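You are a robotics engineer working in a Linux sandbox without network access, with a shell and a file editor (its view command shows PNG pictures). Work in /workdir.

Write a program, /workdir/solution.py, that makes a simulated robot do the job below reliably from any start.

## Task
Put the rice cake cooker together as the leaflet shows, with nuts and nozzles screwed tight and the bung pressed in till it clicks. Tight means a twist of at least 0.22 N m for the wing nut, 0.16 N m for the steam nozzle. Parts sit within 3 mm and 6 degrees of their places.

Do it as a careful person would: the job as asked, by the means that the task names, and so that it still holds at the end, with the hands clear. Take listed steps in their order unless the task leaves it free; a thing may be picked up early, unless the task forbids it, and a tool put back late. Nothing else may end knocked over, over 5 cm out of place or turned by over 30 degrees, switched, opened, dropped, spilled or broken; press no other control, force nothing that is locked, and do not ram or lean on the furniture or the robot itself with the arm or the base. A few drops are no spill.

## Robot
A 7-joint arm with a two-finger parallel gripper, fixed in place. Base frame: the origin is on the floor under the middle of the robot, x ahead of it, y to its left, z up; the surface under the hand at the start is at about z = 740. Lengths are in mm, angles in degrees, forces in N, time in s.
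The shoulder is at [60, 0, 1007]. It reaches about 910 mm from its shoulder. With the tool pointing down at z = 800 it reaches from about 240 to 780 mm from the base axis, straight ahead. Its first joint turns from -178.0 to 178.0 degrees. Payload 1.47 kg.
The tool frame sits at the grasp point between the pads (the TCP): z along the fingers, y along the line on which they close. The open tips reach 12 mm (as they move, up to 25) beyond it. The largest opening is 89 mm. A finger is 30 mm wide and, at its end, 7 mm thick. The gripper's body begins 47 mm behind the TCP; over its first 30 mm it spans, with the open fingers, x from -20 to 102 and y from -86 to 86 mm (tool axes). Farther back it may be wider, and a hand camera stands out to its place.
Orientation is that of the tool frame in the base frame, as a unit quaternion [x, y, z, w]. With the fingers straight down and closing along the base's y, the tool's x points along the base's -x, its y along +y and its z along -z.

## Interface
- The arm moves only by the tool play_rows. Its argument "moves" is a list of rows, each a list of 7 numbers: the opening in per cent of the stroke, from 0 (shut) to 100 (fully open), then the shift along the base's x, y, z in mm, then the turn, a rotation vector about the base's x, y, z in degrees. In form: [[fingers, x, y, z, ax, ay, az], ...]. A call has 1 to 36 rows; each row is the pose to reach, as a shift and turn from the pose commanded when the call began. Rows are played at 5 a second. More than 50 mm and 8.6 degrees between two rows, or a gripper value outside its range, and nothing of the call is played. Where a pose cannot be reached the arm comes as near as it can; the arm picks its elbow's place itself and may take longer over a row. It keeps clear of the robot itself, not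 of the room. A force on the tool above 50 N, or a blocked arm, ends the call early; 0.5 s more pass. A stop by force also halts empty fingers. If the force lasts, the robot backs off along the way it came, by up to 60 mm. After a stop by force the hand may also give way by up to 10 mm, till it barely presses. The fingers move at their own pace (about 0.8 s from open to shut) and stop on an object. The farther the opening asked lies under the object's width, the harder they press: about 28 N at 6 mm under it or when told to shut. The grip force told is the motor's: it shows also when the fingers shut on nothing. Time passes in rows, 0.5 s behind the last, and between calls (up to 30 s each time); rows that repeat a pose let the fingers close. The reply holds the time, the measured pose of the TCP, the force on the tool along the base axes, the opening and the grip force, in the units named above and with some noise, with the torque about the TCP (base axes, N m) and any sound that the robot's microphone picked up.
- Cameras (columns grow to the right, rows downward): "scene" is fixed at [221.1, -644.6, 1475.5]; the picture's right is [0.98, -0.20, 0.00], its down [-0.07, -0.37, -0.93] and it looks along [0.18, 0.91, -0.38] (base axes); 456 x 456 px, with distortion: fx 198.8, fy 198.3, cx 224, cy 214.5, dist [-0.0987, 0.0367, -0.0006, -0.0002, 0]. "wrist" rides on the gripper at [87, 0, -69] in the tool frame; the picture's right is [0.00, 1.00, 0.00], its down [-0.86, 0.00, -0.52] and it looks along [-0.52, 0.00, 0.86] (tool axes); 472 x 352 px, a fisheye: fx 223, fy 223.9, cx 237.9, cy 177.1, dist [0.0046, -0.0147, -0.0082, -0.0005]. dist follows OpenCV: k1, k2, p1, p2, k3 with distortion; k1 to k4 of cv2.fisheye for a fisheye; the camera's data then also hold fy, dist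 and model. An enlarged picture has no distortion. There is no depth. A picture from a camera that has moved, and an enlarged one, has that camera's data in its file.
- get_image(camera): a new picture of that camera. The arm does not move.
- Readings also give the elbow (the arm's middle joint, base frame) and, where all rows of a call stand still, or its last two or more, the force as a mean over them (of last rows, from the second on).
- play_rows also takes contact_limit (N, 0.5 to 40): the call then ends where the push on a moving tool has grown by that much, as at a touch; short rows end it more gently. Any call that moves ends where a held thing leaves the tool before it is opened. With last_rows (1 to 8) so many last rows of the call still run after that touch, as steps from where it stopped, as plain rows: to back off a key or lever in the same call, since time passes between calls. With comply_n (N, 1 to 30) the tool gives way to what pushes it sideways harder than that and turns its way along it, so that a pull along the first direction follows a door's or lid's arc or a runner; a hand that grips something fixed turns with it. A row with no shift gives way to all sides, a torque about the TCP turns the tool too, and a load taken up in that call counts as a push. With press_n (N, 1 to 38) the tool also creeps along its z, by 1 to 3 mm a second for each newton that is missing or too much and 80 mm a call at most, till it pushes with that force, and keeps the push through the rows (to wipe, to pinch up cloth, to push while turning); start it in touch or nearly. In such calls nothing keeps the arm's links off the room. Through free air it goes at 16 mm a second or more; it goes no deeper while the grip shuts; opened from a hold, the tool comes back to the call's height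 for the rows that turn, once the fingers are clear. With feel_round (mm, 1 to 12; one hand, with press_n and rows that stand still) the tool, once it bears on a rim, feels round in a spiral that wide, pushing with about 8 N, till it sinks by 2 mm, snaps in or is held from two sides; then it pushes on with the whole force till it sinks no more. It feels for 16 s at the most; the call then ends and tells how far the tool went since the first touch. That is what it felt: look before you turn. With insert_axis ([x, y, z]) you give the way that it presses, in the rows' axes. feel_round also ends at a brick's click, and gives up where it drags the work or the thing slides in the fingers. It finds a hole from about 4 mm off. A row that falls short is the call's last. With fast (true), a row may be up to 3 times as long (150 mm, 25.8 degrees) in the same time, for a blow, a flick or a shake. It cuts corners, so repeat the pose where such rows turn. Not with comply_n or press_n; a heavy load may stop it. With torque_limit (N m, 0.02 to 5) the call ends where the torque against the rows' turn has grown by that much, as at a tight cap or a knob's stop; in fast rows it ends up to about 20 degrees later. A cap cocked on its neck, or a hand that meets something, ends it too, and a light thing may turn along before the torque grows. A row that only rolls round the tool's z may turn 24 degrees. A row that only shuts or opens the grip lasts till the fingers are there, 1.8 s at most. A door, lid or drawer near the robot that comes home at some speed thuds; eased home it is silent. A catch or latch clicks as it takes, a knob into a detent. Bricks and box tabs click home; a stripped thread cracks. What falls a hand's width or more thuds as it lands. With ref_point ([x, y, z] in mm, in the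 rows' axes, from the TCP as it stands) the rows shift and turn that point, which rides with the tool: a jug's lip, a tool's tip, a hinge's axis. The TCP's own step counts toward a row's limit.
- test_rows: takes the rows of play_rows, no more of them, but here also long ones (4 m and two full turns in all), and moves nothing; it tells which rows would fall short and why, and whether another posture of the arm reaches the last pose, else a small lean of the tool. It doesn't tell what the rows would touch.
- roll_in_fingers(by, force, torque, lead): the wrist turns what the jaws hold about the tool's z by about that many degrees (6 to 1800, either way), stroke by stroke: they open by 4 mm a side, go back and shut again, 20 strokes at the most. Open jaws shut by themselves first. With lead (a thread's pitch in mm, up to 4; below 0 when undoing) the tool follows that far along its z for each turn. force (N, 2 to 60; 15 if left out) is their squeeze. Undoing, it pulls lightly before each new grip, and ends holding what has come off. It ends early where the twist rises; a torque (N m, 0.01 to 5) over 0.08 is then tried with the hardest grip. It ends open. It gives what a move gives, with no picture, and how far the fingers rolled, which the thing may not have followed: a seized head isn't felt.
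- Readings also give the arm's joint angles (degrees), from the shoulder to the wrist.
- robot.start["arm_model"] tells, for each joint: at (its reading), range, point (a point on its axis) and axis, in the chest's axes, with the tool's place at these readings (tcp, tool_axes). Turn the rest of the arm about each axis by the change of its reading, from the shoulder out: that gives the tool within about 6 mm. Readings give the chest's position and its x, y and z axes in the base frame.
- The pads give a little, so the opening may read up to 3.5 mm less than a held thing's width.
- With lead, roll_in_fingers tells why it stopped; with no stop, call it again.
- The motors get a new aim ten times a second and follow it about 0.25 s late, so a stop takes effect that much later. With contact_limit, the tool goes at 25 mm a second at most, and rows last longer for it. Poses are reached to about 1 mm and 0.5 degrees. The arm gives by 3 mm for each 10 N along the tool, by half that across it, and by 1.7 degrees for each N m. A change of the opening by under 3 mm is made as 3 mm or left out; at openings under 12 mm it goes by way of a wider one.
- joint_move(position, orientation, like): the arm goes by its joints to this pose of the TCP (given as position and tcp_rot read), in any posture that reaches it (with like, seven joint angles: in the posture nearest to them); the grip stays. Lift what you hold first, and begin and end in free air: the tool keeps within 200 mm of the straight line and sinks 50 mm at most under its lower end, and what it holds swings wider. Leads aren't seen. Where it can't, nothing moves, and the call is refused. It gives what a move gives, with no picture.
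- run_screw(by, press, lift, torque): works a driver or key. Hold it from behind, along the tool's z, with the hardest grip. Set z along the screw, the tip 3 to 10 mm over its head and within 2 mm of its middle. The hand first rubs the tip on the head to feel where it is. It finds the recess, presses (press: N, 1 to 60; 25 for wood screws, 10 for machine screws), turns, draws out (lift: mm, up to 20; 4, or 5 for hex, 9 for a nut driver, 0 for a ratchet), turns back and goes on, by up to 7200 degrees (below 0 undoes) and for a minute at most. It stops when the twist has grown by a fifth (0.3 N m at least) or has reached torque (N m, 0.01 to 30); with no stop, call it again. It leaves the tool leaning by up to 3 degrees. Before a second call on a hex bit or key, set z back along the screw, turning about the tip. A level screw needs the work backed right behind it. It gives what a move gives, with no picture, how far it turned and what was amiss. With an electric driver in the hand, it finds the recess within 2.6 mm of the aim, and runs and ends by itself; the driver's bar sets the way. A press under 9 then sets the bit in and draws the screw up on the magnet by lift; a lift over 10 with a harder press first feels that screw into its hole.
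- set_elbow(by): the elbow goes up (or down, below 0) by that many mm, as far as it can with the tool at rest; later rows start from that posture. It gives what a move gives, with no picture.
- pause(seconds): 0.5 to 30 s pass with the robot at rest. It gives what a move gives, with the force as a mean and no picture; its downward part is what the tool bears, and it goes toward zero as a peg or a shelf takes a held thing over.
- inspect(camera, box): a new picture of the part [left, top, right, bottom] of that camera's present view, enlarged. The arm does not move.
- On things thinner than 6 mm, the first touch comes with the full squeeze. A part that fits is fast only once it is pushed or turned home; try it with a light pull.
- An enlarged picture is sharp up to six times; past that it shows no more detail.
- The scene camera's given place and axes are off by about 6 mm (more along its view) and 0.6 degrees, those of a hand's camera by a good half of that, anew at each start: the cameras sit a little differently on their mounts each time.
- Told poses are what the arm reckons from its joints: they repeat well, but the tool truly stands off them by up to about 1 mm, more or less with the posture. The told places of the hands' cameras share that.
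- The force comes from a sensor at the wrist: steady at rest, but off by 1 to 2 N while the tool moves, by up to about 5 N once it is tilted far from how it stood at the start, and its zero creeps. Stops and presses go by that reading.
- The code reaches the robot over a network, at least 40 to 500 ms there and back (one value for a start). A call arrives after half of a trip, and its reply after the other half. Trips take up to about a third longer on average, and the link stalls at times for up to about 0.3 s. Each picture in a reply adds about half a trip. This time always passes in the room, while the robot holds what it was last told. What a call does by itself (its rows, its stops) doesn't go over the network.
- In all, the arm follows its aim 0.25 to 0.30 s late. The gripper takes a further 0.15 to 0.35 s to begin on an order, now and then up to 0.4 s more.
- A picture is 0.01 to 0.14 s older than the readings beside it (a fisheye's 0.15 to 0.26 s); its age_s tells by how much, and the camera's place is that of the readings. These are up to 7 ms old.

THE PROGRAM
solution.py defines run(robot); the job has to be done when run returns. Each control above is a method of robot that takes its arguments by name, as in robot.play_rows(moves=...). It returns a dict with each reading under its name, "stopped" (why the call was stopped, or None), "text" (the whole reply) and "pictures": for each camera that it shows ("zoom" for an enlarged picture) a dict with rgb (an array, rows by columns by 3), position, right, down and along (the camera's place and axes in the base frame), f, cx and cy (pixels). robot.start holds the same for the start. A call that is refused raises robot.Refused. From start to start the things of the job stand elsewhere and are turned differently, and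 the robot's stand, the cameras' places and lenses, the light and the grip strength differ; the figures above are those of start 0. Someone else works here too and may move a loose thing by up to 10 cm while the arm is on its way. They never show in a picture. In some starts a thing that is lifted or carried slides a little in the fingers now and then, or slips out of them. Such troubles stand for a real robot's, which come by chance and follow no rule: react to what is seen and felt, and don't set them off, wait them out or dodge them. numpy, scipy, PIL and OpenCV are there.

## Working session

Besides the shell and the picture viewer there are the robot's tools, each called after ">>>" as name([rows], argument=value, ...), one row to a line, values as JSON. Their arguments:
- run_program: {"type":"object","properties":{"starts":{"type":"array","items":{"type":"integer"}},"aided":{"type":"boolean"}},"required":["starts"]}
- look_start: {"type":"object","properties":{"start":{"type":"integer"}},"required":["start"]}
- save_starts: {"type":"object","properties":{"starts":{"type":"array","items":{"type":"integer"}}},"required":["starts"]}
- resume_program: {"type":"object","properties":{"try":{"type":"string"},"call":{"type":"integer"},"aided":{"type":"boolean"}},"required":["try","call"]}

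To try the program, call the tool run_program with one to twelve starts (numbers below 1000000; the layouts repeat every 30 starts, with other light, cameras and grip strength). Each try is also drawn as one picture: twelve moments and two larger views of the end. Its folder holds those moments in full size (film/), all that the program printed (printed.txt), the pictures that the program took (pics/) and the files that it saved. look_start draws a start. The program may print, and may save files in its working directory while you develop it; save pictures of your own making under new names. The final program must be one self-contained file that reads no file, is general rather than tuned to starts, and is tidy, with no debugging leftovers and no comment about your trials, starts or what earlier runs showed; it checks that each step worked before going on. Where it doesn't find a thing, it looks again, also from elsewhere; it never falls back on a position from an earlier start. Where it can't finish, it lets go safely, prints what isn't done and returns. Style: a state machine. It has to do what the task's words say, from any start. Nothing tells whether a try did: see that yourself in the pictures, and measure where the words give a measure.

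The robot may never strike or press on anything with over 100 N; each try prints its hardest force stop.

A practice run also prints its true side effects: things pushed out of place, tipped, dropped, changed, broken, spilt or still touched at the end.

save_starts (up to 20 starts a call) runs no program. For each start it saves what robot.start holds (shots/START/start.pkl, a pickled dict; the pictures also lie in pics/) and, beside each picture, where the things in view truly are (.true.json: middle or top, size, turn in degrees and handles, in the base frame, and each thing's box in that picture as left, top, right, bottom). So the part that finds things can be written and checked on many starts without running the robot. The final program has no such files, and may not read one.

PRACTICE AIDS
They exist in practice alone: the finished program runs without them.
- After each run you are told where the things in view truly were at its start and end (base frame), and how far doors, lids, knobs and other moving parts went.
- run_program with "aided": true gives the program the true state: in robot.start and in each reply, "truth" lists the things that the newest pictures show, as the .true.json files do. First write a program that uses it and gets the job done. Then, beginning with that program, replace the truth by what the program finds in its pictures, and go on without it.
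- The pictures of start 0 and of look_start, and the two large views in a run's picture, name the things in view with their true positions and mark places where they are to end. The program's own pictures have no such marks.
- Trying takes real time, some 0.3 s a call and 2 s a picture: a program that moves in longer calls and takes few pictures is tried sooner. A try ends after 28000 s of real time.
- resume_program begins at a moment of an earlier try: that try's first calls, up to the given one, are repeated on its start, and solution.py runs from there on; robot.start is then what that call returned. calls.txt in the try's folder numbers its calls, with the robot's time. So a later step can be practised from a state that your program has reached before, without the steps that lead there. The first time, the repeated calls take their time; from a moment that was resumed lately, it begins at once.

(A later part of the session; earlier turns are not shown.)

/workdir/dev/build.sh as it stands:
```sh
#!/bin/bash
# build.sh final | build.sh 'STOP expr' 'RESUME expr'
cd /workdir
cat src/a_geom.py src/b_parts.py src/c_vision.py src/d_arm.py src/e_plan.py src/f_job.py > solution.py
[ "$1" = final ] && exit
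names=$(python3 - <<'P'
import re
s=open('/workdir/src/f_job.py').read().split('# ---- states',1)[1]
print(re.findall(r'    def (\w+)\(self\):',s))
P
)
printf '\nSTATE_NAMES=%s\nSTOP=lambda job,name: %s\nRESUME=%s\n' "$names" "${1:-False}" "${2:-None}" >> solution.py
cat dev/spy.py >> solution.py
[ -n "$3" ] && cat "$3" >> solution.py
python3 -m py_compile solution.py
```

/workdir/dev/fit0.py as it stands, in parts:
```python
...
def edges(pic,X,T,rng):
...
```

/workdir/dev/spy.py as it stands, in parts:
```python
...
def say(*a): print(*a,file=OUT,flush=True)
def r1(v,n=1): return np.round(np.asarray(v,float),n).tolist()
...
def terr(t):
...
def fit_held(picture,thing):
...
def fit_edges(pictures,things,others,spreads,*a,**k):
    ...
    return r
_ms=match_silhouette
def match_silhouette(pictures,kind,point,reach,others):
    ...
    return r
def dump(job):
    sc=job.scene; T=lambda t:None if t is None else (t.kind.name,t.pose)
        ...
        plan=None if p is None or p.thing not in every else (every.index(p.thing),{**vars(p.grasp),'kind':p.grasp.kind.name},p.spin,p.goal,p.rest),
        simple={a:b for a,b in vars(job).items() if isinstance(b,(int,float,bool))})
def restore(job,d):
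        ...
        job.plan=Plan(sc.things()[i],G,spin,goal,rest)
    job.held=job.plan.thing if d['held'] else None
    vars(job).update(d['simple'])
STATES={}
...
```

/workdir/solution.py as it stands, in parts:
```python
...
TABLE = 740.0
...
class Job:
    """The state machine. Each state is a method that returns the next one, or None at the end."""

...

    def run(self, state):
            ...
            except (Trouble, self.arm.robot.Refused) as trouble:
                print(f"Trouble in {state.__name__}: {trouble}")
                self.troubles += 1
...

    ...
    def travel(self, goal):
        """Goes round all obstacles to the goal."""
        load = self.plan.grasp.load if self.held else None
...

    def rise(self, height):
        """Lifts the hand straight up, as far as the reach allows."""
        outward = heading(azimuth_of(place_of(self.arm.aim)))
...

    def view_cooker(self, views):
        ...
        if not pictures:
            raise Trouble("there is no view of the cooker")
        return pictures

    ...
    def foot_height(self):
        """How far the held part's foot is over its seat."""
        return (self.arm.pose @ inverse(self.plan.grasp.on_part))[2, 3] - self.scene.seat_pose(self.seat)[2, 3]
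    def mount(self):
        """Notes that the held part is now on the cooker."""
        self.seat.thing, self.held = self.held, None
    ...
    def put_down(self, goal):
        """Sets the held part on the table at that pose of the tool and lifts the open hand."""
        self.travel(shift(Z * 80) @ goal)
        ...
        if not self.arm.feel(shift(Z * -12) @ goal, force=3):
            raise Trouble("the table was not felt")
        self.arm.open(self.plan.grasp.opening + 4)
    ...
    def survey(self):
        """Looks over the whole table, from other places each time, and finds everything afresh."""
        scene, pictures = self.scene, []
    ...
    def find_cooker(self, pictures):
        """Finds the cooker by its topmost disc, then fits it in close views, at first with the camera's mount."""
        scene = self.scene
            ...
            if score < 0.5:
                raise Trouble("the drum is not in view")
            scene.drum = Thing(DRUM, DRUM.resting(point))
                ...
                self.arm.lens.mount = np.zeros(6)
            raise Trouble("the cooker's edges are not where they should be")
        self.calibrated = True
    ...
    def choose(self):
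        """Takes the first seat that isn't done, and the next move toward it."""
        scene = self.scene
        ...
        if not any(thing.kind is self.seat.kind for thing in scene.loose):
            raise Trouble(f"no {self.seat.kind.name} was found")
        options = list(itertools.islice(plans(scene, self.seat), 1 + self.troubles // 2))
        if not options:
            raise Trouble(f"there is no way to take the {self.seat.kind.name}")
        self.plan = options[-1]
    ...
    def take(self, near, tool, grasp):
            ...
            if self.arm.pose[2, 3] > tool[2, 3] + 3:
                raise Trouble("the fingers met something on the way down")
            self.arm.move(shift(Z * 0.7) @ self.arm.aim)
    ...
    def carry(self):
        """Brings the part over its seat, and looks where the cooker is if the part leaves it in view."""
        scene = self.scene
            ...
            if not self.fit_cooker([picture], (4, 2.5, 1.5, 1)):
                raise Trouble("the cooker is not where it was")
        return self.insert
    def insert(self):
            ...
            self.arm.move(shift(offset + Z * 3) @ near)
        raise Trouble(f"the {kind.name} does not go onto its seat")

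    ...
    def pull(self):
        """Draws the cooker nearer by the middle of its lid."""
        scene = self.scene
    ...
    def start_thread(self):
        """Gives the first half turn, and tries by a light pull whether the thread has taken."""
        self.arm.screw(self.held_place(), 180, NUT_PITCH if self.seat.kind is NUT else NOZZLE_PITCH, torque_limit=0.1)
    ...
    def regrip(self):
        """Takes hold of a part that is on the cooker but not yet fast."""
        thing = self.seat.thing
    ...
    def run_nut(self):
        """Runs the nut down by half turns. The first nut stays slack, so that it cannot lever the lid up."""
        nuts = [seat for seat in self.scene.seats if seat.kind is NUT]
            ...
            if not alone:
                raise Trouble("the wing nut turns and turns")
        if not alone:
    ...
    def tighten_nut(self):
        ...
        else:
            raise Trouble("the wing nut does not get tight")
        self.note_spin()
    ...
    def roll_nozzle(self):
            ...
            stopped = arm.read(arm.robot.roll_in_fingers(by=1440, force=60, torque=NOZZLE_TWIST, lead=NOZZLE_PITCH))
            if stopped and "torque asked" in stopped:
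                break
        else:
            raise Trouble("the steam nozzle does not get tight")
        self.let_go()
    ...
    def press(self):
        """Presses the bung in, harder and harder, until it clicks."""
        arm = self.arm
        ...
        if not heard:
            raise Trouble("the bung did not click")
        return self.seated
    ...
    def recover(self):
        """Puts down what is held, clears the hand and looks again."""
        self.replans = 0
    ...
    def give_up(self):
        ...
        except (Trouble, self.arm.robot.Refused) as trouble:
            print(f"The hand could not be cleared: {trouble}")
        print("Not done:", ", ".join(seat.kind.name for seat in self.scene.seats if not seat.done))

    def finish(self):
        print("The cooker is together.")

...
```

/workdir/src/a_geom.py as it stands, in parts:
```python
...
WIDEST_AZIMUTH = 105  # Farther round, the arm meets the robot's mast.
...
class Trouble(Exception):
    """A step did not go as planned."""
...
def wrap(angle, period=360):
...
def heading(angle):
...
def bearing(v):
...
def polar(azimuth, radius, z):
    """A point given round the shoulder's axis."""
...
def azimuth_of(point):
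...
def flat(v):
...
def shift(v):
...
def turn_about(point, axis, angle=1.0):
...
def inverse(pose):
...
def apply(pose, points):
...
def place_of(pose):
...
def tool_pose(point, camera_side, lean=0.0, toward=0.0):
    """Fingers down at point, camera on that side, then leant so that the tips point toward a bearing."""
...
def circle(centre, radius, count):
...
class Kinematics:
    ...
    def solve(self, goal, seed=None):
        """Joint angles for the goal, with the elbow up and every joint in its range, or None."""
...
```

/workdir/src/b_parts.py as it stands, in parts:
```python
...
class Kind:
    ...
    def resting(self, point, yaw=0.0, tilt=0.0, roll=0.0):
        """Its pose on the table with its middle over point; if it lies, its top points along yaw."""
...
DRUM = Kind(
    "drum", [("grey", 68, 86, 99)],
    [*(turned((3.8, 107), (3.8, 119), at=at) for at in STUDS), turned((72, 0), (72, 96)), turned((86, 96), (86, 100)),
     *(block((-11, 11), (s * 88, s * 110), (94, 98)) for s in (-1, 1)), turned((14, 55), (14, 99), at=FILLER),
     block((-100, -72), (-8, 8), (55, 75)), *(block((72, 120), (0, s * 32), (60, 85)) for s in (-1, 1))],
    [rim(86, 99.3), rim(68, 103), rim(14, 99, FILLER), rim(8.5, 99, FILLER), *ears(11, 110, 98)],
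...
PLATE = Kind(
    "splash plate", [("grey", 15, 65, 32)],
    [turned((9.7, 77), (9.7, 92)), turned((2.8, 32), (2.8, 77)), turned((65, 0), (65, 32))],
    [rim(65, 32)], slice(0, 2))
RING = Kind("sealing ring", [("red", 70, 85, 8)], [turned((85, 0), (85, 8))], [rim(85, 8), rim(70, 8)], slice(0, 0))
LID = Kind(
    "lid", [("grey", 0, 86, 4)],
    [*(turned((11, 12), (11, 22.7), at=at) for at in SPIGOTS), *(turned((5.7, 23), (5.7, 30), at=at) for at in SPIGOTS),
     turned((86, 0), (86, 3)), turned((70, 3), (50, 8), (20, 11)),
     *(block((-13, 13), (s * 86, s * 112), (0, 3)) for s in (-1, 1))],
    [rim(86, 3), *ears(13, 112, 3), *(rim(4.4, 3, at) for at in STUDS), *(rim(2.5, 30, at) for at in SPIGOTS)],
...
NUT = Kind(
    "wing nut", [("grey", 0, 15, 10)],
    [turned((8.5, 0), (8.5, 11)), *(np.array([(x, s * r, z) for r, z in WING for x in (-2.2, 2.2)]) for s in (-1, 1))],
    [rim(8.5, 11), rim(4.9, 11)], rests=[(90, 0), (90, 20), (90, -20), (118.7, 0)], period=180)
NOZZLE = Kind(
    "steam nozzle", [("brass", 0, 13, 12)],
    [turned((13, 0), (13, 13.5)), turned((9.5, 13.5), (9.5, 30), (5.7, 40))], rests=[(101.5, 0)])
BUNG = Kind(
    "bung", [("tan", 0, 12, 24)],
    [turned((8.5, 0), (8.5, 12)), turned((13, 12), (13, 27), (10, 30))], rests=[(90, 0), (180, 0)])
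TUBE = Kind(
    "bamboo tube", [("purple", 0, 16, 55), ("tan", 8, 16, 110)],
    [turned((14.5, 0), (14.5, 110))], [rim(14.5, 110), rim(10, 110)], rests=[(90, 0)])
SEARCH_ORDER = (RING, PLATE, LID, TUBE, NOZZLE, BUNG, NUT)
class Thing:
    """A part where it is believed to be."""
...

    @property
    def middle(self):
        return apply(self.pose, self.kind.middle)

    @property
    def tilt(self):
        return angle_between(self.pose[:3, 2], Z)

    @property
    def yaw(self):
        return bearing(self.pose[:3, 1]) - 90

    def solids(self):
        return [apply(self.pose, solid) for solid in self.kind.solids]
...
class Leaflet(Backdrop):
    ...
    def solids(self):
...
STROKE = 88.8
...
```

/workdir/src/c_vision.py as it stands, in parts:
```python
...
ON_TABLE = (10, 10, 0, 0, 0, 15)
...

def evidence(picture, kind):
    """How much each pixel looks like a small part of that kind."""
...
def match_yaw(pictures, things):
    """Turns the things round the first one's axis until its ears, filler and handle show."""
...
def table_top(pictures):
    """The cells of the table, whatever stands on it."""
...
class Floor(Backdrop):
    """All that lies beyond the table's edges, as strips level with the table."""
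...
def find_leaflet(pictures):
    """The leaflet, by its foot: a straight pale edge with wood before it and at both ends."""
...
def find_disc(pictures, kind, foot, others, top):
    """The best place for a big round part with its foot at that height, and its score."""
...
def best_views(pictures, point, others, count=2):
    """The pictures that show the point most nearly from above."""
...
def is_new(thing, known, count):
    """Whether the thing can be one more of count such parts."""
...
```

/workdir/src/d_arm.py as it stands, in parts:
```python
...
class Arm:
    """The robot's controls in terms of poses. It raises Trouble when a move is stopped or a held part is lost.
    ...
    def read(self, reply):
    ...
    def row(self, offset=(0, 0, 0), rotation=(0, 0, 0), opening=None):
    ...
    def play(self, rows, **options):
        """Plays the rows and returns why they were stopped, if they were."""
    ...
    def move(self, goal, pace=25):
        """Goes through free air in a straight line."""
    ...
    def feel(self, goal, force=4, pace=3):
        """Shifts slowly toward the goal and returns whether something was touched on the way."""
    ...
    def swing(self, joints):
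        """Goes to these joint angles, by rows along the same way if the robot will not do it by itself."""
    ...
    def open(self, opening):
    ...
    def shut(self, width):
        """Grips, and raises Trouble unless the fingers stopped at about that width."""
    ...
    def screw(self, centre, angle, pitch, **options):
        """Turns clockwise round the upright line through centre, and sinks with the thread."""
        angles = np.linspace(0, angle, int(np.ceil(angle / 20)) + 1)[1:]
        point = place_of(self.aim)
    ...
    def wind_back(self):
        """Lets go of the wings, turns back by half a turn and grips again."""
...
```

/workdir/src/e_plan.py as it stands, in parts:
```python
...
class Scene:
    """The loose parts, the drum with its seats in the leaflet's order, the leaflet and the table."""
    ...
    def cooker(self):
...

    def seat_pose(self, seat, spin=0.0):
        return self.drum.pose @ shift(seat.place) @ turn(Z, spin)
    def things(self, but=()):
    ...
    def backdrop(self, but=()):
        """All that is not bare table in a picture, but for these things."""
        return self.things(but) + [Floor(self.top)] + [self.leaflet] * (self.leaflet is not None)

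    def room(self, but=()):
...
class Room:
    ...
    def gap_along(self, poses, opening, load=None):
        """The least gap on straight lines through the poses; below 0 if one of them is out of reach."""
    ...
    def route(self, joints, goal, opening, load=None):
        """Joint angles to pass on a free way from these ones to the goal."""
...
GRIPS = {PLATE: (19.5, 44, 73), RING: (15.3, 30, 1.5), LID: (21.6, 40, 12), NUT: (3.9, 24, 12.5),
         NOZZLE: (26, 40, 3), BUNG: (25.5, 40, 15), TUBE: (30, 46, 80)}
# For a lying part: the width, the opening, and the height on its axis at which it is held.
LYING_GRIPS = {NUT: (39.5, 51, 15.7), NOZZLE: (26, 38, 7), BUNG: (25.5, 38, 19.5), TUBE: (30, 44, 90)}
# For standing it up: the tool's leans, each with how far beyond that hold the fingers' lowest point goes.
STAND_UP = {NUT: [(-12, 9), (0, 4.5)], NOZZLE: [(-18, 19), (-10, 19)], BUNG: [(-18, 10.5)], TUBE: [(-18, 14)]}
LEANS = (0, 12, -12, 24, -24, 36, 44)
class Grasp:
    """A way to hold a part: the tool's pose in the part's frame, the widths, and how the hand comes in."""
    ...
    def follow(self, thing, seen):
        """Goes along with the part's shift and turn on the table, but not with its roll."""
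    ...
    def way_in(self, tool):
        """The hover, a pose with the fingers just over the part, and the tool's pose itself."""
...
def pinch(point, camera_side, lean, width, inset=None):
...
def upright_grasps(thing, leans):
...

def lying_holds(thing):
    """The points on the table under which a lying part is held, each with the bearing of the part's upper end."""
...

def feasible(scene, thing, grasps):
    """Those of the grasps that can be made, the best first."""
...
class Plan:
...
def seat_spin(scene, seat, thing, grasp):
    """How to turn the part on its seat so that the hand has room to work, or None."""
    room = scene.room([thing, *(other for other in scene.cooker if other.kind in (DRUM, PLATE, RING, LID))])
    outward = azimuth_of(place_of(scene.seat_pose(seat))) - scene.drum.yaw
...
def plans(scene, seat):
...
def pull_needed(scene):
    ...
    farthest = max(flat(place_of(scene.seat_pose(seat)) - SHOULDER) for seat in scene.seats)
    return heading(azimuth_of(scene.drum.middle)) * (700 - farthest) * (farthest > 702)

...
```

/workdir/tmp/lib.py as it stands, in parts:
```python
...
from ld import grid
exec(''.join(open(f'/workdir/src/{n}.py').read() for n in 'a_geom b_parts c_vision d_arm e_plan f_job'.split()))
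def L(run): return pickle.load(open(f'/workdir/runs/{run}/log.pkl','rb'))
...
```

View /workdir/tmp/a.png

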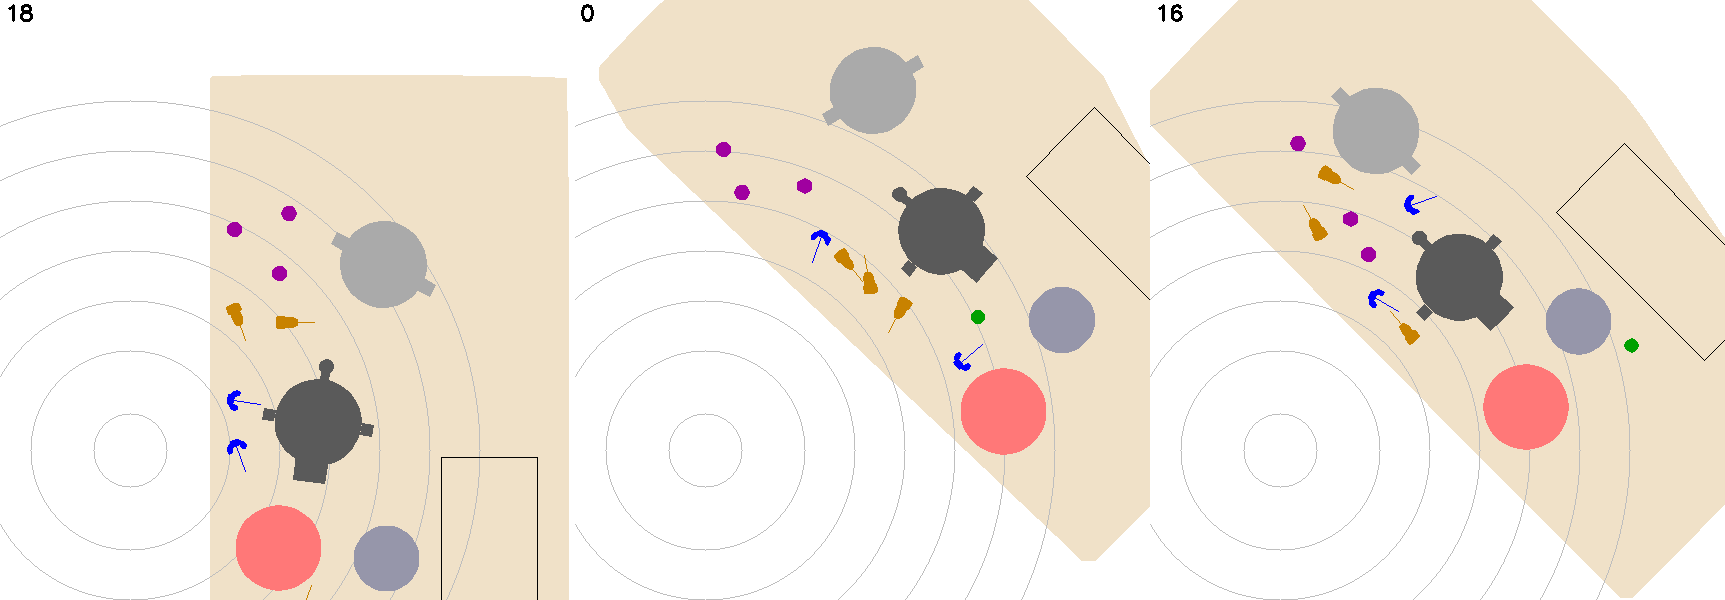

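```bash
cd /workdir; cat > tmp/ed.py <<'E'
def sub(f,a,b,n=1):
    f='/workdir/src/'+f+'.py'; s=open(f).read(); assert s.count(a)>=1,(f,a); open(f,'w').write(s.replace(a,b) if n==0 else s.replace(a,b,n))
def between(f,a,b,new):
    f='/workdir/src/'+f+'.py'; s=open(f).read(); i=s.index(a); j=s.index(b,i) if b else len(s); open(f,'w').write(s[:i]+new+s[j:])
E
python3 - <<'E'
exec(open('/workdir/tmp/ed.py').read())
f='e_plan'
between(f,"# For a lying part:","# For standing",'''# For a lying part: pairs of points for the pads, as (across, along) its axis. The first pair lies straight across.
HOLDS = {NUT: [((-19.7, 15.7), (19.7, 15.7)), ((-8.5, 0), (17, 22.5)), ((8.5, 0), (-17, 22.5))],
         NOZZLE: [((-13, 7), (13, 7)), ((0, -1), (0, 40))], BUNG: [((-13, 19.5), (13, 19.5)), ((0, 0), (0, 30))],
         TUBE: [((-15, 90), (15, 90)), ((-15.5, 55), (15.5, 55))]}
''')
between(f,"def lying_holds","def feasible",'''def lying_holds(thing, pairs):
    """For each pair of points on a lying part: the spot under their middle, the bearing across them, and their distance."""
    poses = [thing.pose] + [thing.pose @ turn_about(TUBE.middle, Y, 180)] * (thing.kind is TUBE)
    for pose, pair in itertools.product(poses, np.array(pairs)):
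        (across, along), (run, rise) = pair.mean(0), np.subtract(*pair[::-1])
        if thing.tilt < 170:
            tops = [bearing(pose[:3, 2])]
        else:
            tops = azimuth_of(thing.middle) + np.arange(0, 360, 45) if not rise else []
        for top in tops:
            spot = apply(pose, Z * along) * (1, 1, 0) + heading(top - 90) * across + Z * (TABLE + 0.8)
            yield spot, top + bearing((run, rise)), float(np.hypot(run, rise))


def stand_up_grasps(thing):
    """Grasps from over the upper end of a lying part, after which a lean of the tool stands it up."""
    for spot, side, width in lying_holds(thing, HOLDS[thing.kind][:1]):
        for rank, (lean, beyond) in enumerate(STAND_UP[thing.kind]):
            yield Grasp(thing, pinch(spot + heading(side) * beyond, side, lean, width, 0), width, width + 12, 4 * rank)


def shifting_grasps(thing):
    """Grasps that only serve to carry a part to another place on the table."""
    if thing.tilt < 45:
        yield from upright_grasps(thing, LEANS)
        return
    for rank, (spot, side, width) in enumerate(lying_holds(thing, HOLDS[thing.kind])):
        for flip, lean in itertools.product((0, 180), LEANS):
            yield Grasp(thing, pinch(spot, side + flip, lean, width), width, width + 12, abs(lean) / 8 + 5 * bool(rank))


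''')
sub(f,"NOZZLE: (26, 40, 3)","NOZZLE: (26, 37, 4)")
sub(f,"if other.kind in (DRUM, PLATE, RING, LID))])","if other.kind not in (NUT, BUNG, TUBE))])")
E
(python3 tmp/p2.py 0 1 2 3 4 5 6 7 8 9 > tmp/o1.txt 2>&1 &  python3 tmp/p2.py 10 11 12 13 14 15 16 17 18 19 > tmp/o2.txt 2>&1; wait); cat tmp/o1.txt tmp/o2.txt
```

```text
0 PL12 RI LI24 PULL44 u12 NU sh0 u12 NU u10 NO sh24 u18 NO sh0-bung steam nozzle FAIL BU TU TU TU | 4s w0.5
1 PL RI LI u0 NU sh36 u12 NU u10 NO u18 NO u18 NO BU TU TU TU | 3s w0.4
2 PL RI LI36 u12 NU u12 NU u18 NO u18 NO sh12 u18 NO sh12 BU TU TU TU12 | 4s w0.5
3 PL RI LI NU u12 NU u18 NO u10 NO sh12 u18 NO BU TU TU TU | 3s w0.2
4 PL RI LI u12 NU u12 NU u18 NO u18 NO sh12 u18 NO BU TU TU TU | 2s w0.2
5 PL RI LI u12 NU u12 NU sh24 u18 NO sh24 u18 NO sh24 u10 NO BU TU TU TU | 3s w0.3
6 PL RI LI12 u12 NU sh12 u0 NU u18 NO u10 NO u18 NO BU TU TU TU | 3s w0.3
7 PL RI LI u12 NU u12 NU sh24 u18 NO sh12 u10 NO sh12 u18 NO sh12 BU TU TU TU | 3s w0.3
8 PL RI LI12 NU sh12 u0 NU u18 NO u18 NO sh24 u18 NO BU TU TU TU | 2s w0.2
9 PL RI LI24 u12 NU sh12 u12 NU u18 NO u18 NO sh24 u18 NO BU TU TU TU12 | 4s w0.3
10 PL12 RI LI12 u12 NU u12 NU u18 NO u18 NO sh0 u10 NO BU TU TU TU | 2s w0.2
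11 PL RI LI u12 NU sh0 u12 NU u18 NO u18 NO sh0 u10 NO sh24 BU TU TU TU | 3s w0.3
12 PL RI LI u12 NU sh12 u12 NU u18 NO u18 NO sh12 u18 NO BU TU TU TU | 3s w0.3
13 PL RI LI u12 NU u12 NU u18 NO u18 NO sh12 u18 NO BU TU TU TU | 2s w0.2
14 PL12 RI LI12 u12 NU sh12 u12 NU u18 NO sh44 u18 NO sh36 u18 NO BU TU TU TU12 | 4s w0.3
15 PL RI LI sh24 u12 NU sh12 u12 NU u18 NO u10 NO sh44 u18 NO BU TU TU TU | 4s w0.4
16 PL RI LI sh36 u12 NU sh0 u12 NU u10 NO sh24 u18 NO sh44 u18 NO sh12 BU TU TU TU | 3s w0.4
17 PL RI LI u12 NU sh44 u12 NU u18 NO u18 NO u18 NO sh12 BU TU TU TU12 | 3s w0.2
18 PL RI LI u12 NU sh24 u0 NU u18 NO u18 NO u18 NO BU TU TU TU | 2s w0.4
19 PL RI LI36 u12 NU sh36 u0 NU u18 NO u18 NO sh24 u18 NO BU TU TU TU12 | 4s w0.5
```

```bash
cd /workdir; cat > src/f_job.py <<'E'


# ---------------------------------------------------------------- the job

# The heights over its seat between which a part's foot may first meet what it goes on.
TOUCH = {PLATE: (-7, 9), RING: (-3, 6), LID: (-4, 4), NUT: (3, 14), NOZZLE: (1, 13), BUNG: (5, 17), TUBE: (-6, 16)}
NUT_TWIST, NOZZLE_TWIST = 0.33, 0.25
PITCH = {NUT: 1.25, NOZZLE: 1.5}
MOST_TROUBLES, MOST_PLANS = 8, 40


class Job:
    """The state machine. Each state is a method that returns the next one, or None at the end."""

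    def __init__(self, robot):
        self.arm = Arm(robot)
        self.scene = Scene(self.arm.kinematics)
        self.seat = self.plan = self.held = None
        self.doubtful, self.way_out = [], []
        self.calibrated, self.surveys = False, 0
        self.troubles = self.plans = self.passed_over = self.tries = 0

    def run(self, state):
        while state:
            try:
                state = state()
            except (Trouble, self.arm.robot.Refused) as trouble:
                print(f"Trouble in {state.__name__}: {trouble}")
                self.troubles += 1
                state = self.recover if self.troubles <= MOST_TROUBLES else self.give_up

    # ---- helpers

    def travel(self, goal):
        """Goes round all obstacles to the goal."""
        load, self.way_out = self.plan.grasp.load if self.held else None, []
        for joints in self.scene.room([self.held]).route(self.arm.joints, goal, round(self.arm.opening), load):
            self.arm.swing(joints)

    def rise(self, height):
        """Lifts the hand straight up, as far as the reach allows."""
        outward = heading(azimuth_of(place_of(self.arm.aim)))
        for share in (1, 0.6, 0.35, 0.2):
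            goal = shift(Z * height * share) @ self.arm.aim
            if self.arm.kinematics.solve(shift(outward * 2) @ goal, self.arm.joints) is not None:
                return self.arm.move(goal)

    def back_out(self):
        """Leaves a tight place along the way that led in."""
        for pose in self.way_out:
            if pose[2, 3] > self.arm.pose[2, 3] + 2:
                self.arm.move(pose, pace=18)

    def view_cooker(self, views):
        drum, pictures = self.scene.drum, []
        height = 150 if self.scene.seats[-3].thing else 105
        target = apply(drum.pose, Z * height)
        for view in views:
            pose = view_pose(self.scene, target, *view)
            if pose is not None:
                self.travel(pose)
                pictures.append(self.arm.picture(np.vstack([circle(apply(drum.pose, Z * 105), 135, 16),
                                                            *(thing.solids()[0] for thing in self.scene.cooker)])))
        if not pictures:
            raise Trouble("there is no view of the cooker")
        return pictures

    def fit_cooker(self, pictures, reaches=(6, 4, 2.5, 1.5, 1)):
        """Corrects the cooker's pose and returns the share of its edges that were found."""
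        others = [thing for thing in self.scene.loose if thing is not self.held]
        if self.held and self.held.kind is not RING:
            others.append(self.in_hand())
        return fit_edges(pictures, self.scene.cooker, others, ON_TABLE, reaches, self.scene.drum.pose.copy(),
                         calibrate=not self.calibrated)[0]

    def close_look(self, thing, reach):
        """The part as it is seen from here, or None if it is not about there."""
        size = thing.kind.radius + reach + 6
        picture = self.arm.picture(np.vstack([circle(thing.middle + Z * z, size, 12) for z in (-10, 10)]))
        share, seen = recognise([picture], thing, reach, self.scene.backdrop([thing]))
        return seen if share > (0.55 if thing.kind.radius < 50 else 0.3) else None

    def refind(self, thing, grasp):
        """Corrects a part's pose from close by, and returns whether the grasp still suits it."""
        seen = self.close_look(thing, 16)
        if not seen:
            raise Trouble(f"the {thing.kind.name} is not where it was")
        same = flat(seen.middle - thing.middle) < 7 and abs(wrap(seen.yaw - thing.yaw)) < 12 and abs(seen.tilt - thing.tilt) < 10
        grasp.follow(thing, seen)
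        thing.pose = seen.pose
        return same and self.scene.room([thing]).gap_along(grasp.way_in(thing.pose @ grasp.on_part), grasp.opening) > 0.5

    def in_hand(self):
        return Thing(self.plan.grasp.kind, self.arm.pose @ inverse(self.plan.grasp.on_part))

    def look_in_hand(self):
        """Corrects the grasp for what a big part has slid in the fingers."""
        picture = self.arm.picture(np.vstack(self.in_hand().solids()))
        share, seen = fit_held(picture, self.in_hand())
        if share > 0.4:
            self.plan.grasp.on_part = inverse(seen.pose) @ self.arm.pose

    def foot_height(self):
        """How far the held part's foot is over its seat."""
        return self.in_hand().pose[2, 3] - self.scene.seat_pose(self.seat)[2, 3]

    def mount(self):
        """Notes that the held part is now on the cooker."""
        self.seat.thing, self.held, self.way_out = self.held, None, []
        self.scene.loose.remove(self.seat.thing)
        self.note_spin()

    def unmount(self):
        self.scene.loose.append(self.seat.thing)
        self.seat.thing, self.seat.done = None, False

    def note_spin(self):
        spin = self.plan.spin if self.seat.kind is LID else self.in_hand().yaw - self.scene.drum.yaw
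        self.seat.thing.pose = self.scene.seat_pose(self.seat, spin)

    def take(self, near, tool, grasp):
        self.arm.move(near)
        if self.arm.feel(tool, pace=4):
            if self.arm.pose[2, 3] > tool[2, 3] + 3:
                raise Trouble("the fingers met something on the way down")
            self.arm.move(shift(Z * 0.7) @ self.arm.aim)
        self.arm.shut(grasp.width)

    def let_go(self):
        self.arm.open(self.plan.grasp.opening)
        self.rise(60)

    def put_down(self, goal):
        """Sets the held part on the table at that pose of the tool and lifts the open hand."""
        self.travel(shift(Z * 80) @ goal)
        self.way_out = [self.arm.aim]
        self.arm.move(shift(Z * 22) @ goal)
        if not self.arm.feel(shift(Z * -12) @ goal, force=3):
            raise Trouble("the table was not felt")
        self.arm.open(self.plan.grasp.opening + 4)
        self.held.pose, self.held = self.plan.rest, None
        self.back_out()

    # ---- states: finding things

    def survey(self):
        """Looks over the whole table, from other places each time, and finds everything afresh."""
        scene, pictures = self.scene, []
        radius = (480, 530, 440)[self.surveys % 3]
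        azimuths = np.linspace(-WIDEST_AZIMUTH, WIDEST_AZIMUTH, 7 + self.surveys % 2)
        nearest = np.argmin(np.abs(azimuths - azimuth_of(place_of(self.arm.pose))))
        self.surveys += 1
        self.arm.open(STROKE)
        for sweep in (azimuths[nearest:], azimuths[:nearest][::-1]):
            for azimuth in sweep:
                self.travel(tool_pose(polar(azimuth, radius, 1126), azimuth, 31, azimuth))
                pictures.append(self.arm.picture())
                if pictures[-1].tones["wood"].mean() < 0.2:
                    break
        scene.top = table_top(pictures)
        scene.leaflet = find_leaflet(pictures) or scene.leaflet
        self.find_cooker(pictures)
        scene.top = table_top(pictures)
        scene.leaflet = find_leaflet(pictures) or scene.leaflet
        scene.loose, self.doubtful = find_loose(pictures, scene.missing(), scene.cooker + scene.card, scene.top)
        return self.look_closer

    def find_cooker(self, pictures):
        """Finds the cooker by its topmost disc, then fits it in close views, at first with the camera's mount."""
        scene = self.scene
        discs = [thing for thing in scene.cooker if thing.kind in (RING, LID)]
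        kind, foot = (discs[-1].kind, discs[-1].pose[2, 3]) if discs else (DRUM, TABLE)
        score, point = find_disc(pictures, kind, foot, [], scene.top)
        if not self.calibrated:
            if score < 0.5:
                raise Trouble("the drum is not in view")
            scene.drum = Thing(DRUM, DRUM.resting(point))
        elif score > 0.6 and flat(point - scene.drum.middle) > 10:
            scene.move_cooker(shift(point - place_of(scene.drum.pose)))
        self.arm.open(20)
        close = self.view_cooker([(0, 31), (80, 0), (-80, 0), (150, 0, 300)])
        for reaches in ((14, 9, 6), (6, 4, 2.5, 1.5, 1)):
            match_yaw(close, scene.cooker)
            share = self.fit_cooker(close + best_views(pictures, scene.drum.middle + Z * 40, [], 3), reaches)
        if share < 0.42:
            if not self.calibrated:
                self.arm.lens.mount = np.zeros(6)
            raise Trouble("the cooker's edges are not where they should be")
        self.calibrated = True

    def look_closer(self):
        """Looks from close by at the candidates that the survey left in doubt."""
        scene = self.scene
        while self.doubtful:
            guess = self.doubtful.pop(0)
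            count = scene.missing()[guess.kind]
            poses = (view_pose(scene, guess.middle, side, 10, 130 + 2 * guess.kind.radius) for side in (0, 70, -70, 140, -140))
            for pose in itertools.islice((pose for pose in poses if pose is not None), 2):
                if is_new(guess, scene.loose, count):
                    self.travel(pose)
                    seen = self.close_look(guess, 25)
                    if seen and is_new(seen, scene.loose, count):
                        scene.loose.append(seen)
                        break
        return self.choose

    def check(self):
        """Looks at the cooker as it now stands, and at the part that was put on last."""
        self.arm.open(20)
        pictures = self.view_cooker([(60, 0), (-60, 0)])
        if self.fit_cooker(pictures) < 0.42:
            raise Trouble("the cooker's edges are not where they should be")
        if self.seat.thing:
            fit_seated(pictures, self.seat.thing, self.scene.things([self.seat.thing]))
        return self.choose

    def choose(self):
        """Takes the first seat that isn't done, and the next move toward it."""
        scene = self.scene
        open_seats = [seat for seat in scene.seats if not seat.done]
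        self.plans += 1
        if not open_seats:
            return self.finish
        if self.plans > MOST_PLANS:
            return self.give_up
        self.seat = min((seat for seat in open_seats if seat.kind is open_seats[0].kind), key=lambda seat: seat.thing is not None)
        if self.seat.thing:
            return self.regrip
        pull = pull_needed(scene)
        if self.seat.kind is NUT and pull.any():
            in_the_way = [thing for thing in scene.loose if flat(thing.middle - scene.drum.middle - pull) < 165]
            self.plan = next(transfers(scene, in_the_way, scene.drum), None)
            return self.pick if self.plan else self.pull
        if not any(thing.kind is self.seat.kind for thing in scene.loose):
            raise Trouble(f"no {self.seat.kind.name} was found")
        options = list(itertools.islice(plans(scene, self.seat), 1 + self.passed_over))
        if not options:
            raise Trouble(f"there is no way to take the {self.seat.kind.name}")
        self.plan = options[-1]
        return self.pick

    # ---- states: moving parts

    def pick(self):
        """Comes in over the part, looks at it twice on the way, grips it and lifts it."""
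        thing, grasp = self.plan.thing, self.plan.grasp
        self.arm.open(grasp.opening)
        self.travel(grasp.way_in(thing.pose @ grasp.on_part)[0])
        self.way_out = [self.arm.aim]
        if not self.refind(thing, grasp):
            return self.choose
        self.arm.move(grasp.way_in(thing.pose @ grasp.on_part)[1])
        if not self.refind(thing, grasp):
            self.back_out()
            return self.choose
        hover, near, tool = grasp.way_in(thing.pose @ grasp.on_part)
        self.way_out = [near, hover]
        self.take(near, tool, grasp)
        self.held, self.passed_over = thing, 0
        self.back_out()
        return self.transfer if self.plan.goal is not None else self.carry

    def transfer(self):
        self.put_down(self.plan.goal)
        return self.choose

    def carry(self):
        """Brings the part over its seat, and looks where the cooker is if the part leaves it in view."""
        scene, self.tries = self.scene, 0
        self.travel(seat_way(scene, self.seat, self.plan.grasp, self.plan.spin)[0])
        self.way_out = [self.arm.aim]
        if self.held.kind not in (PLATE, LID):
            picture = self.arm.picture(circle(apply(scene.drum.pose, Z * 110), 125, 16))
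            if self.fit_cooker([picture], (4, 2.5, 1.5, 1)) < 0.3:
                raise Trouble("the cooker is not where it was")
        return self.insert

    def insert(self):
        """Lowers the part until it is felt; each further try is a little to one side."""
        kind = self.seat.kind
        low, high = TOUCH[kind]
        step = 1 if kind is LID else 2
        offsets = [0 * Z, 0 * Z, *circle(0 * Z, step, 5), *circle(0 * Z, 2 * step, 7)]
        if self.tries == len(offsets):
            raise Trouble(f"the {kind.name} does not go onto its seat")
        if kind.radius > 50:
            self.look_in_hand()
        _, near, tool = (shift(offsets[self.tries]) @ pose for pose in seat_way(self.scene, self.seat, self.plan.grasp, self.plan.spin))
        self.tries += 1
        self.arm.move(shift(Z * 4) @ near)
        if self.arm.feel(shift(Z * low) @ tool, force=3, pace=2) and self.foot_height() < high:
            return {NUT: self.start_thread, NOZZLE: self.start_thread, BUNG: self.press}.get(kind, self.release)
        self.arm.move(shift(Z * 4) @ near)
        return self.insert

    def release(self):
        self.mount()
        self.let_go()
        return self.seated

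    def seated(self):
        self.seat.done, self.troubles, self.plans = True, 0, 0
        return self.check

    def pull(self):
        """Draws the cooker nearer by the middle of its lid."""
        scene = self.scene
        lid = next(thing for thing in scene.cooker if thing.kind is LID)
        grasp = min(upright_grasps(lid, [0]), key=lambda grasp: grasp.cost)
        self.plan, pull = Plan(lid, grasp), pull_needed(scene)
        hover, near, tool = grasp.way_in(lid.pose @ grasp.on_part)
        self.arm.open(grasp.opening)
        self.travel(hover)
        self.take(near, tool, grasp)
        start = place_of(self.arm.pose)
        self.arm.feel(shift(pull) @ self.arm.aim, force=20)
        scene.move_cooker(shift((place_of(self.arm.pose) - start) * (1, 1, 0)))
        self.let_go()
        return self.check

    # ---- states: fastening

    def start_thread(self):
        """Gives the first half turn, and tries by a light pull whether the thread has taken."""
        arm = self.arm
        arm.screw(place_of(arm.aim @ inverse(self.plan.grasp.on_part)), 180, PITCH[self.seat.kind], torque_limit=0.1)
        turned_on = arm.aim
        if not arm.feel(shift(Z * 4) @ turned_on, force=2.5, pace=0.4):
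            arm.move(shift(Z * 6) @ arm.aim)
            arm.screw(place_of(arm.aim), -170, 0)
            return self.insert
        self.mount()
        arm.move(turned_on)
        return self.run_nut if self.seat.kind is NUT else self.roll_nozzle

    def regrip(self):
        """Takes hold of a part that is on the cooker but not yet fast."""
        thing = self.seat.thing
        outward = azimuth_of(thing.middle)
        grasp = min(upright_grasps(thing, [0]), key=lambda grasp: abs(wrap(
            bearing((thing.pose @ grasp.on_part)[:3, 0]) - (outward + 60 if thing.kind is NUT else self.scene.drum.yaw),
            360 if thing.kind is NUT else 180)) + grasp.cost)
        self.plan = Plan(thing, grasp)
        tool = thing.pose @ grasp.on_part
        self.arm.open(grasp.opening)
        self.travel(shift(Z * 20) @ tool)
        self.take(shift(Z * 20) @ tool, tool, grasp)
        return {NUT: self.run_nut, NOZZLE: self.roll_nozzle, BUNG: self.press}[thing.kind]

    def run_nut(self):
        """Runs the nut down by half turns. The first nut stays slack, so that it cannot lever the lid up."""
        nuts = [seat for seat in self.scene.seats if seat.kind is NUT]
        alone = not all(seat.thing for seat in nuts)
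        for _ in range(9 if alone else 16):
            if self.arm.joints[6] > -20:
                self.arm.wind_back()
            if self.arm.screw(place_of(self.arm.aim), 180, PITCH[NUT], torque_limit=0.1):
                break
        else:
            if not alone:
                raise Trouble("the wing nut turns and turns")
        if not alone:
            return self.tighten_nut
        self.note_spin()
        self.let_go()
        return self.check

    def tighten_nut(self):
        twists = []
        while len(twists) < 120:
            if self.arm.joints[6] > 160:
                self.arm.wind_back()
            self.arm.screw(place_of(self.arm.aim), 3, PITCH[NUT])
            twists.append(self.arm.twist)
            if twists[-1] > NUT_TWIST or len(twists) > 3 and min(twists[-4:]) > 0.26:
                break
        else:
            raise Trouble("the wing nut does not get tight")
        self.note_spin()
        self.let_go()
        return self.seated

    def roll_nozzle(self):
        arm = self.arm
        arm.held_width = None
        for _ in range(3):
            stopped = arm.read(arm.robot.roll_in_fingers(by=1440, force=60, torque=NOZZLE_TWIST, lead=PITCH[NOZZLE]))
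            if stopped and "torque asked" in stopped:
                break
        else:
            raise Trouble("the steam nozzle does not get tight")
        self.let_go()
        return self.seated

    def press(self):
        """Presses the bung in, harder and harder, until it clicks."""
        arm = self.arm
        for force in (8, 14, 18, 21, 24, 27, 30):
            arm.play([arm.row()] * 8, press_n=force, comply_n=2)
            if arm.reply.get("heard"):
                break
        heard = arm.reply.get("heard")
        arm.play([arm.row()] * 8, press_n=2)
        if self.held:
            self.mount()
        self.let_go()
        if not heard:
            raise Trouble("the bung did not click")
        return self.seated

    # ---- states: ending and mending

    def recover(self):
        """Puts down what is held, clears the hand and looks again."""
        self.passed_over = self.troubles // 2
        if self.held and self.arm.held_width:
            self.back_out()
            thing, grasp = self.held, self.plan.grasp
            self.plan = set_down(self.scene, thing, grasp) or Plan(thing, grasp, goal=thing.pose @ grasp.on_part, rest=thing.pose)
            self.put_down(self.plan.goal)
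            return self.survey
        self.held = None
        self.arm.open(max(self.arm.opening + 12, self.arm.asked))
        if self.way_out:
            self.back_out()
        else:
            self.rise(70)
        return self.survey

    def give_up(self):
        try:
            self.recover()
        except (Trouble, self.arm.robot.Refused) as trouble:
            print(f"The hand could not be cleared: {trouble}")
        print("Not done:", ", ".join(seat.kind.name for seat in self.scene.seats if not seat.done))

    def finish(self):
        print("The cooker is together.")


def run(robot):
    job = Job(robot)
    job.run(job.survey)
E
python3 - <<'E'
exec(open('/workdir/tmp/ed.py').read())
sub('d_arm',"int(np.ceil(angle / 20))","int(np.ceil(abs(angle) / 20))")
sub('e_plan','''    def seat_pose(self''','''    @property
    def card(self):
        return [self.leaflet] * (self.leaflet is not None)

    def missing(self):
        """How many parts of each kind are not on the cooker."""
        return {kind: sum(seat.kind is kind and not seat.thing for seat in self.seats) for kind in SEARCH_ORDER}

    def move_cooker(self, move):
        for thing in self.cooker:
            thing.pose = move @ thing.pose

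    def seat_pose(self''')
sub('e_plan',"[Floor(self.top)] + [self.leaflet] * (self.leaflet is not None)","[Floor(self.top)] + self.card")
sub('e_plan',"(700 - farthest) * (farthest > 702)","(697 - farthest) * (farthest > 704)")
sub('c_vision','''def evidence(picture''','''def fit_seated(pictures, thing, others):
    """A part on the cooker, fitted anew from several heights, and its share of edges."""
    fits = []
    for height in (0, 4, 8, 14):
        seen = Thing(thing.kind, shift(Z * height) @ thing.pose)
        share, _ = fit_edges(pictures, [seen], others, (3, 3, 3, 4, 4, 10 * bool(thing.kind.period)), (3, 2, 1.2, 1))
        fits.append((share + 0.05 * (not fits), seen))
    return max(fits, key=first)


def evidence(picture''')
s=open('/workdir/dev/spy.py').read()
i=s.index('_ms=match_silhouette'); j=s.index('def dump(job)')
s=s[:i]+'''_rec=recognise; _fs=fit_seated; _fl=find_loose
def recognise(pictures,guess,reach,others):
    QUIET.append(1); r=_rec(pictures,guess,reach,others); QUIET.pop()
    say(f"    REC #{SPY.n} {guess.kind.name} {r[0]:.2f} moved {r1(r[1].middle-guess.middle)} {wrap(r[1].yaw-guess.yaw):.0f} {terr(r[1])}")
    return r
def fit_seated(pictures,thing,others):
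    QUIET.append(1); r=_fs(pictures,thing,others); QUIET.pop()
    say(f"    SEATED #{SPY.n} {thing.kind.name} {r[0]:.2f} off {r1(r[1].middle-thing.middle)} tilt {r[1].tilt:.1f} nominal {terr(thing)}")
    return r
def find_loose(*a):
    r=_fl(*a)
    say(f"    LOOSE #{SPY.n}",*[f"{t.kind.name[-4:]}{r1(t.middle[:2],0)}t{t.tilt:.0f}" for t in r[0]],'| doubt',*[f"{t.kind.name[-4:]}{r1(t.middle[:2],0)}" for t in r[1]])
    return r
'''+s[j:]
s=s.replace("simple={a:b","way_out=job.way_out,simple={a:b").replace("    vars(job).update(d['simple'])","    vars(job).update(d['simple']); job.way_out=d.get('way_out',[])")
s=s.replace("    job.held=job.plan.thing if d['held'] else None","    job.held=job.plan.thing if d['held'] else None")
open('/workdir/dev/spy.py','w').write(s)
E
dev/build.sh "job.troubles>=3"
```

```text
(no output)
```

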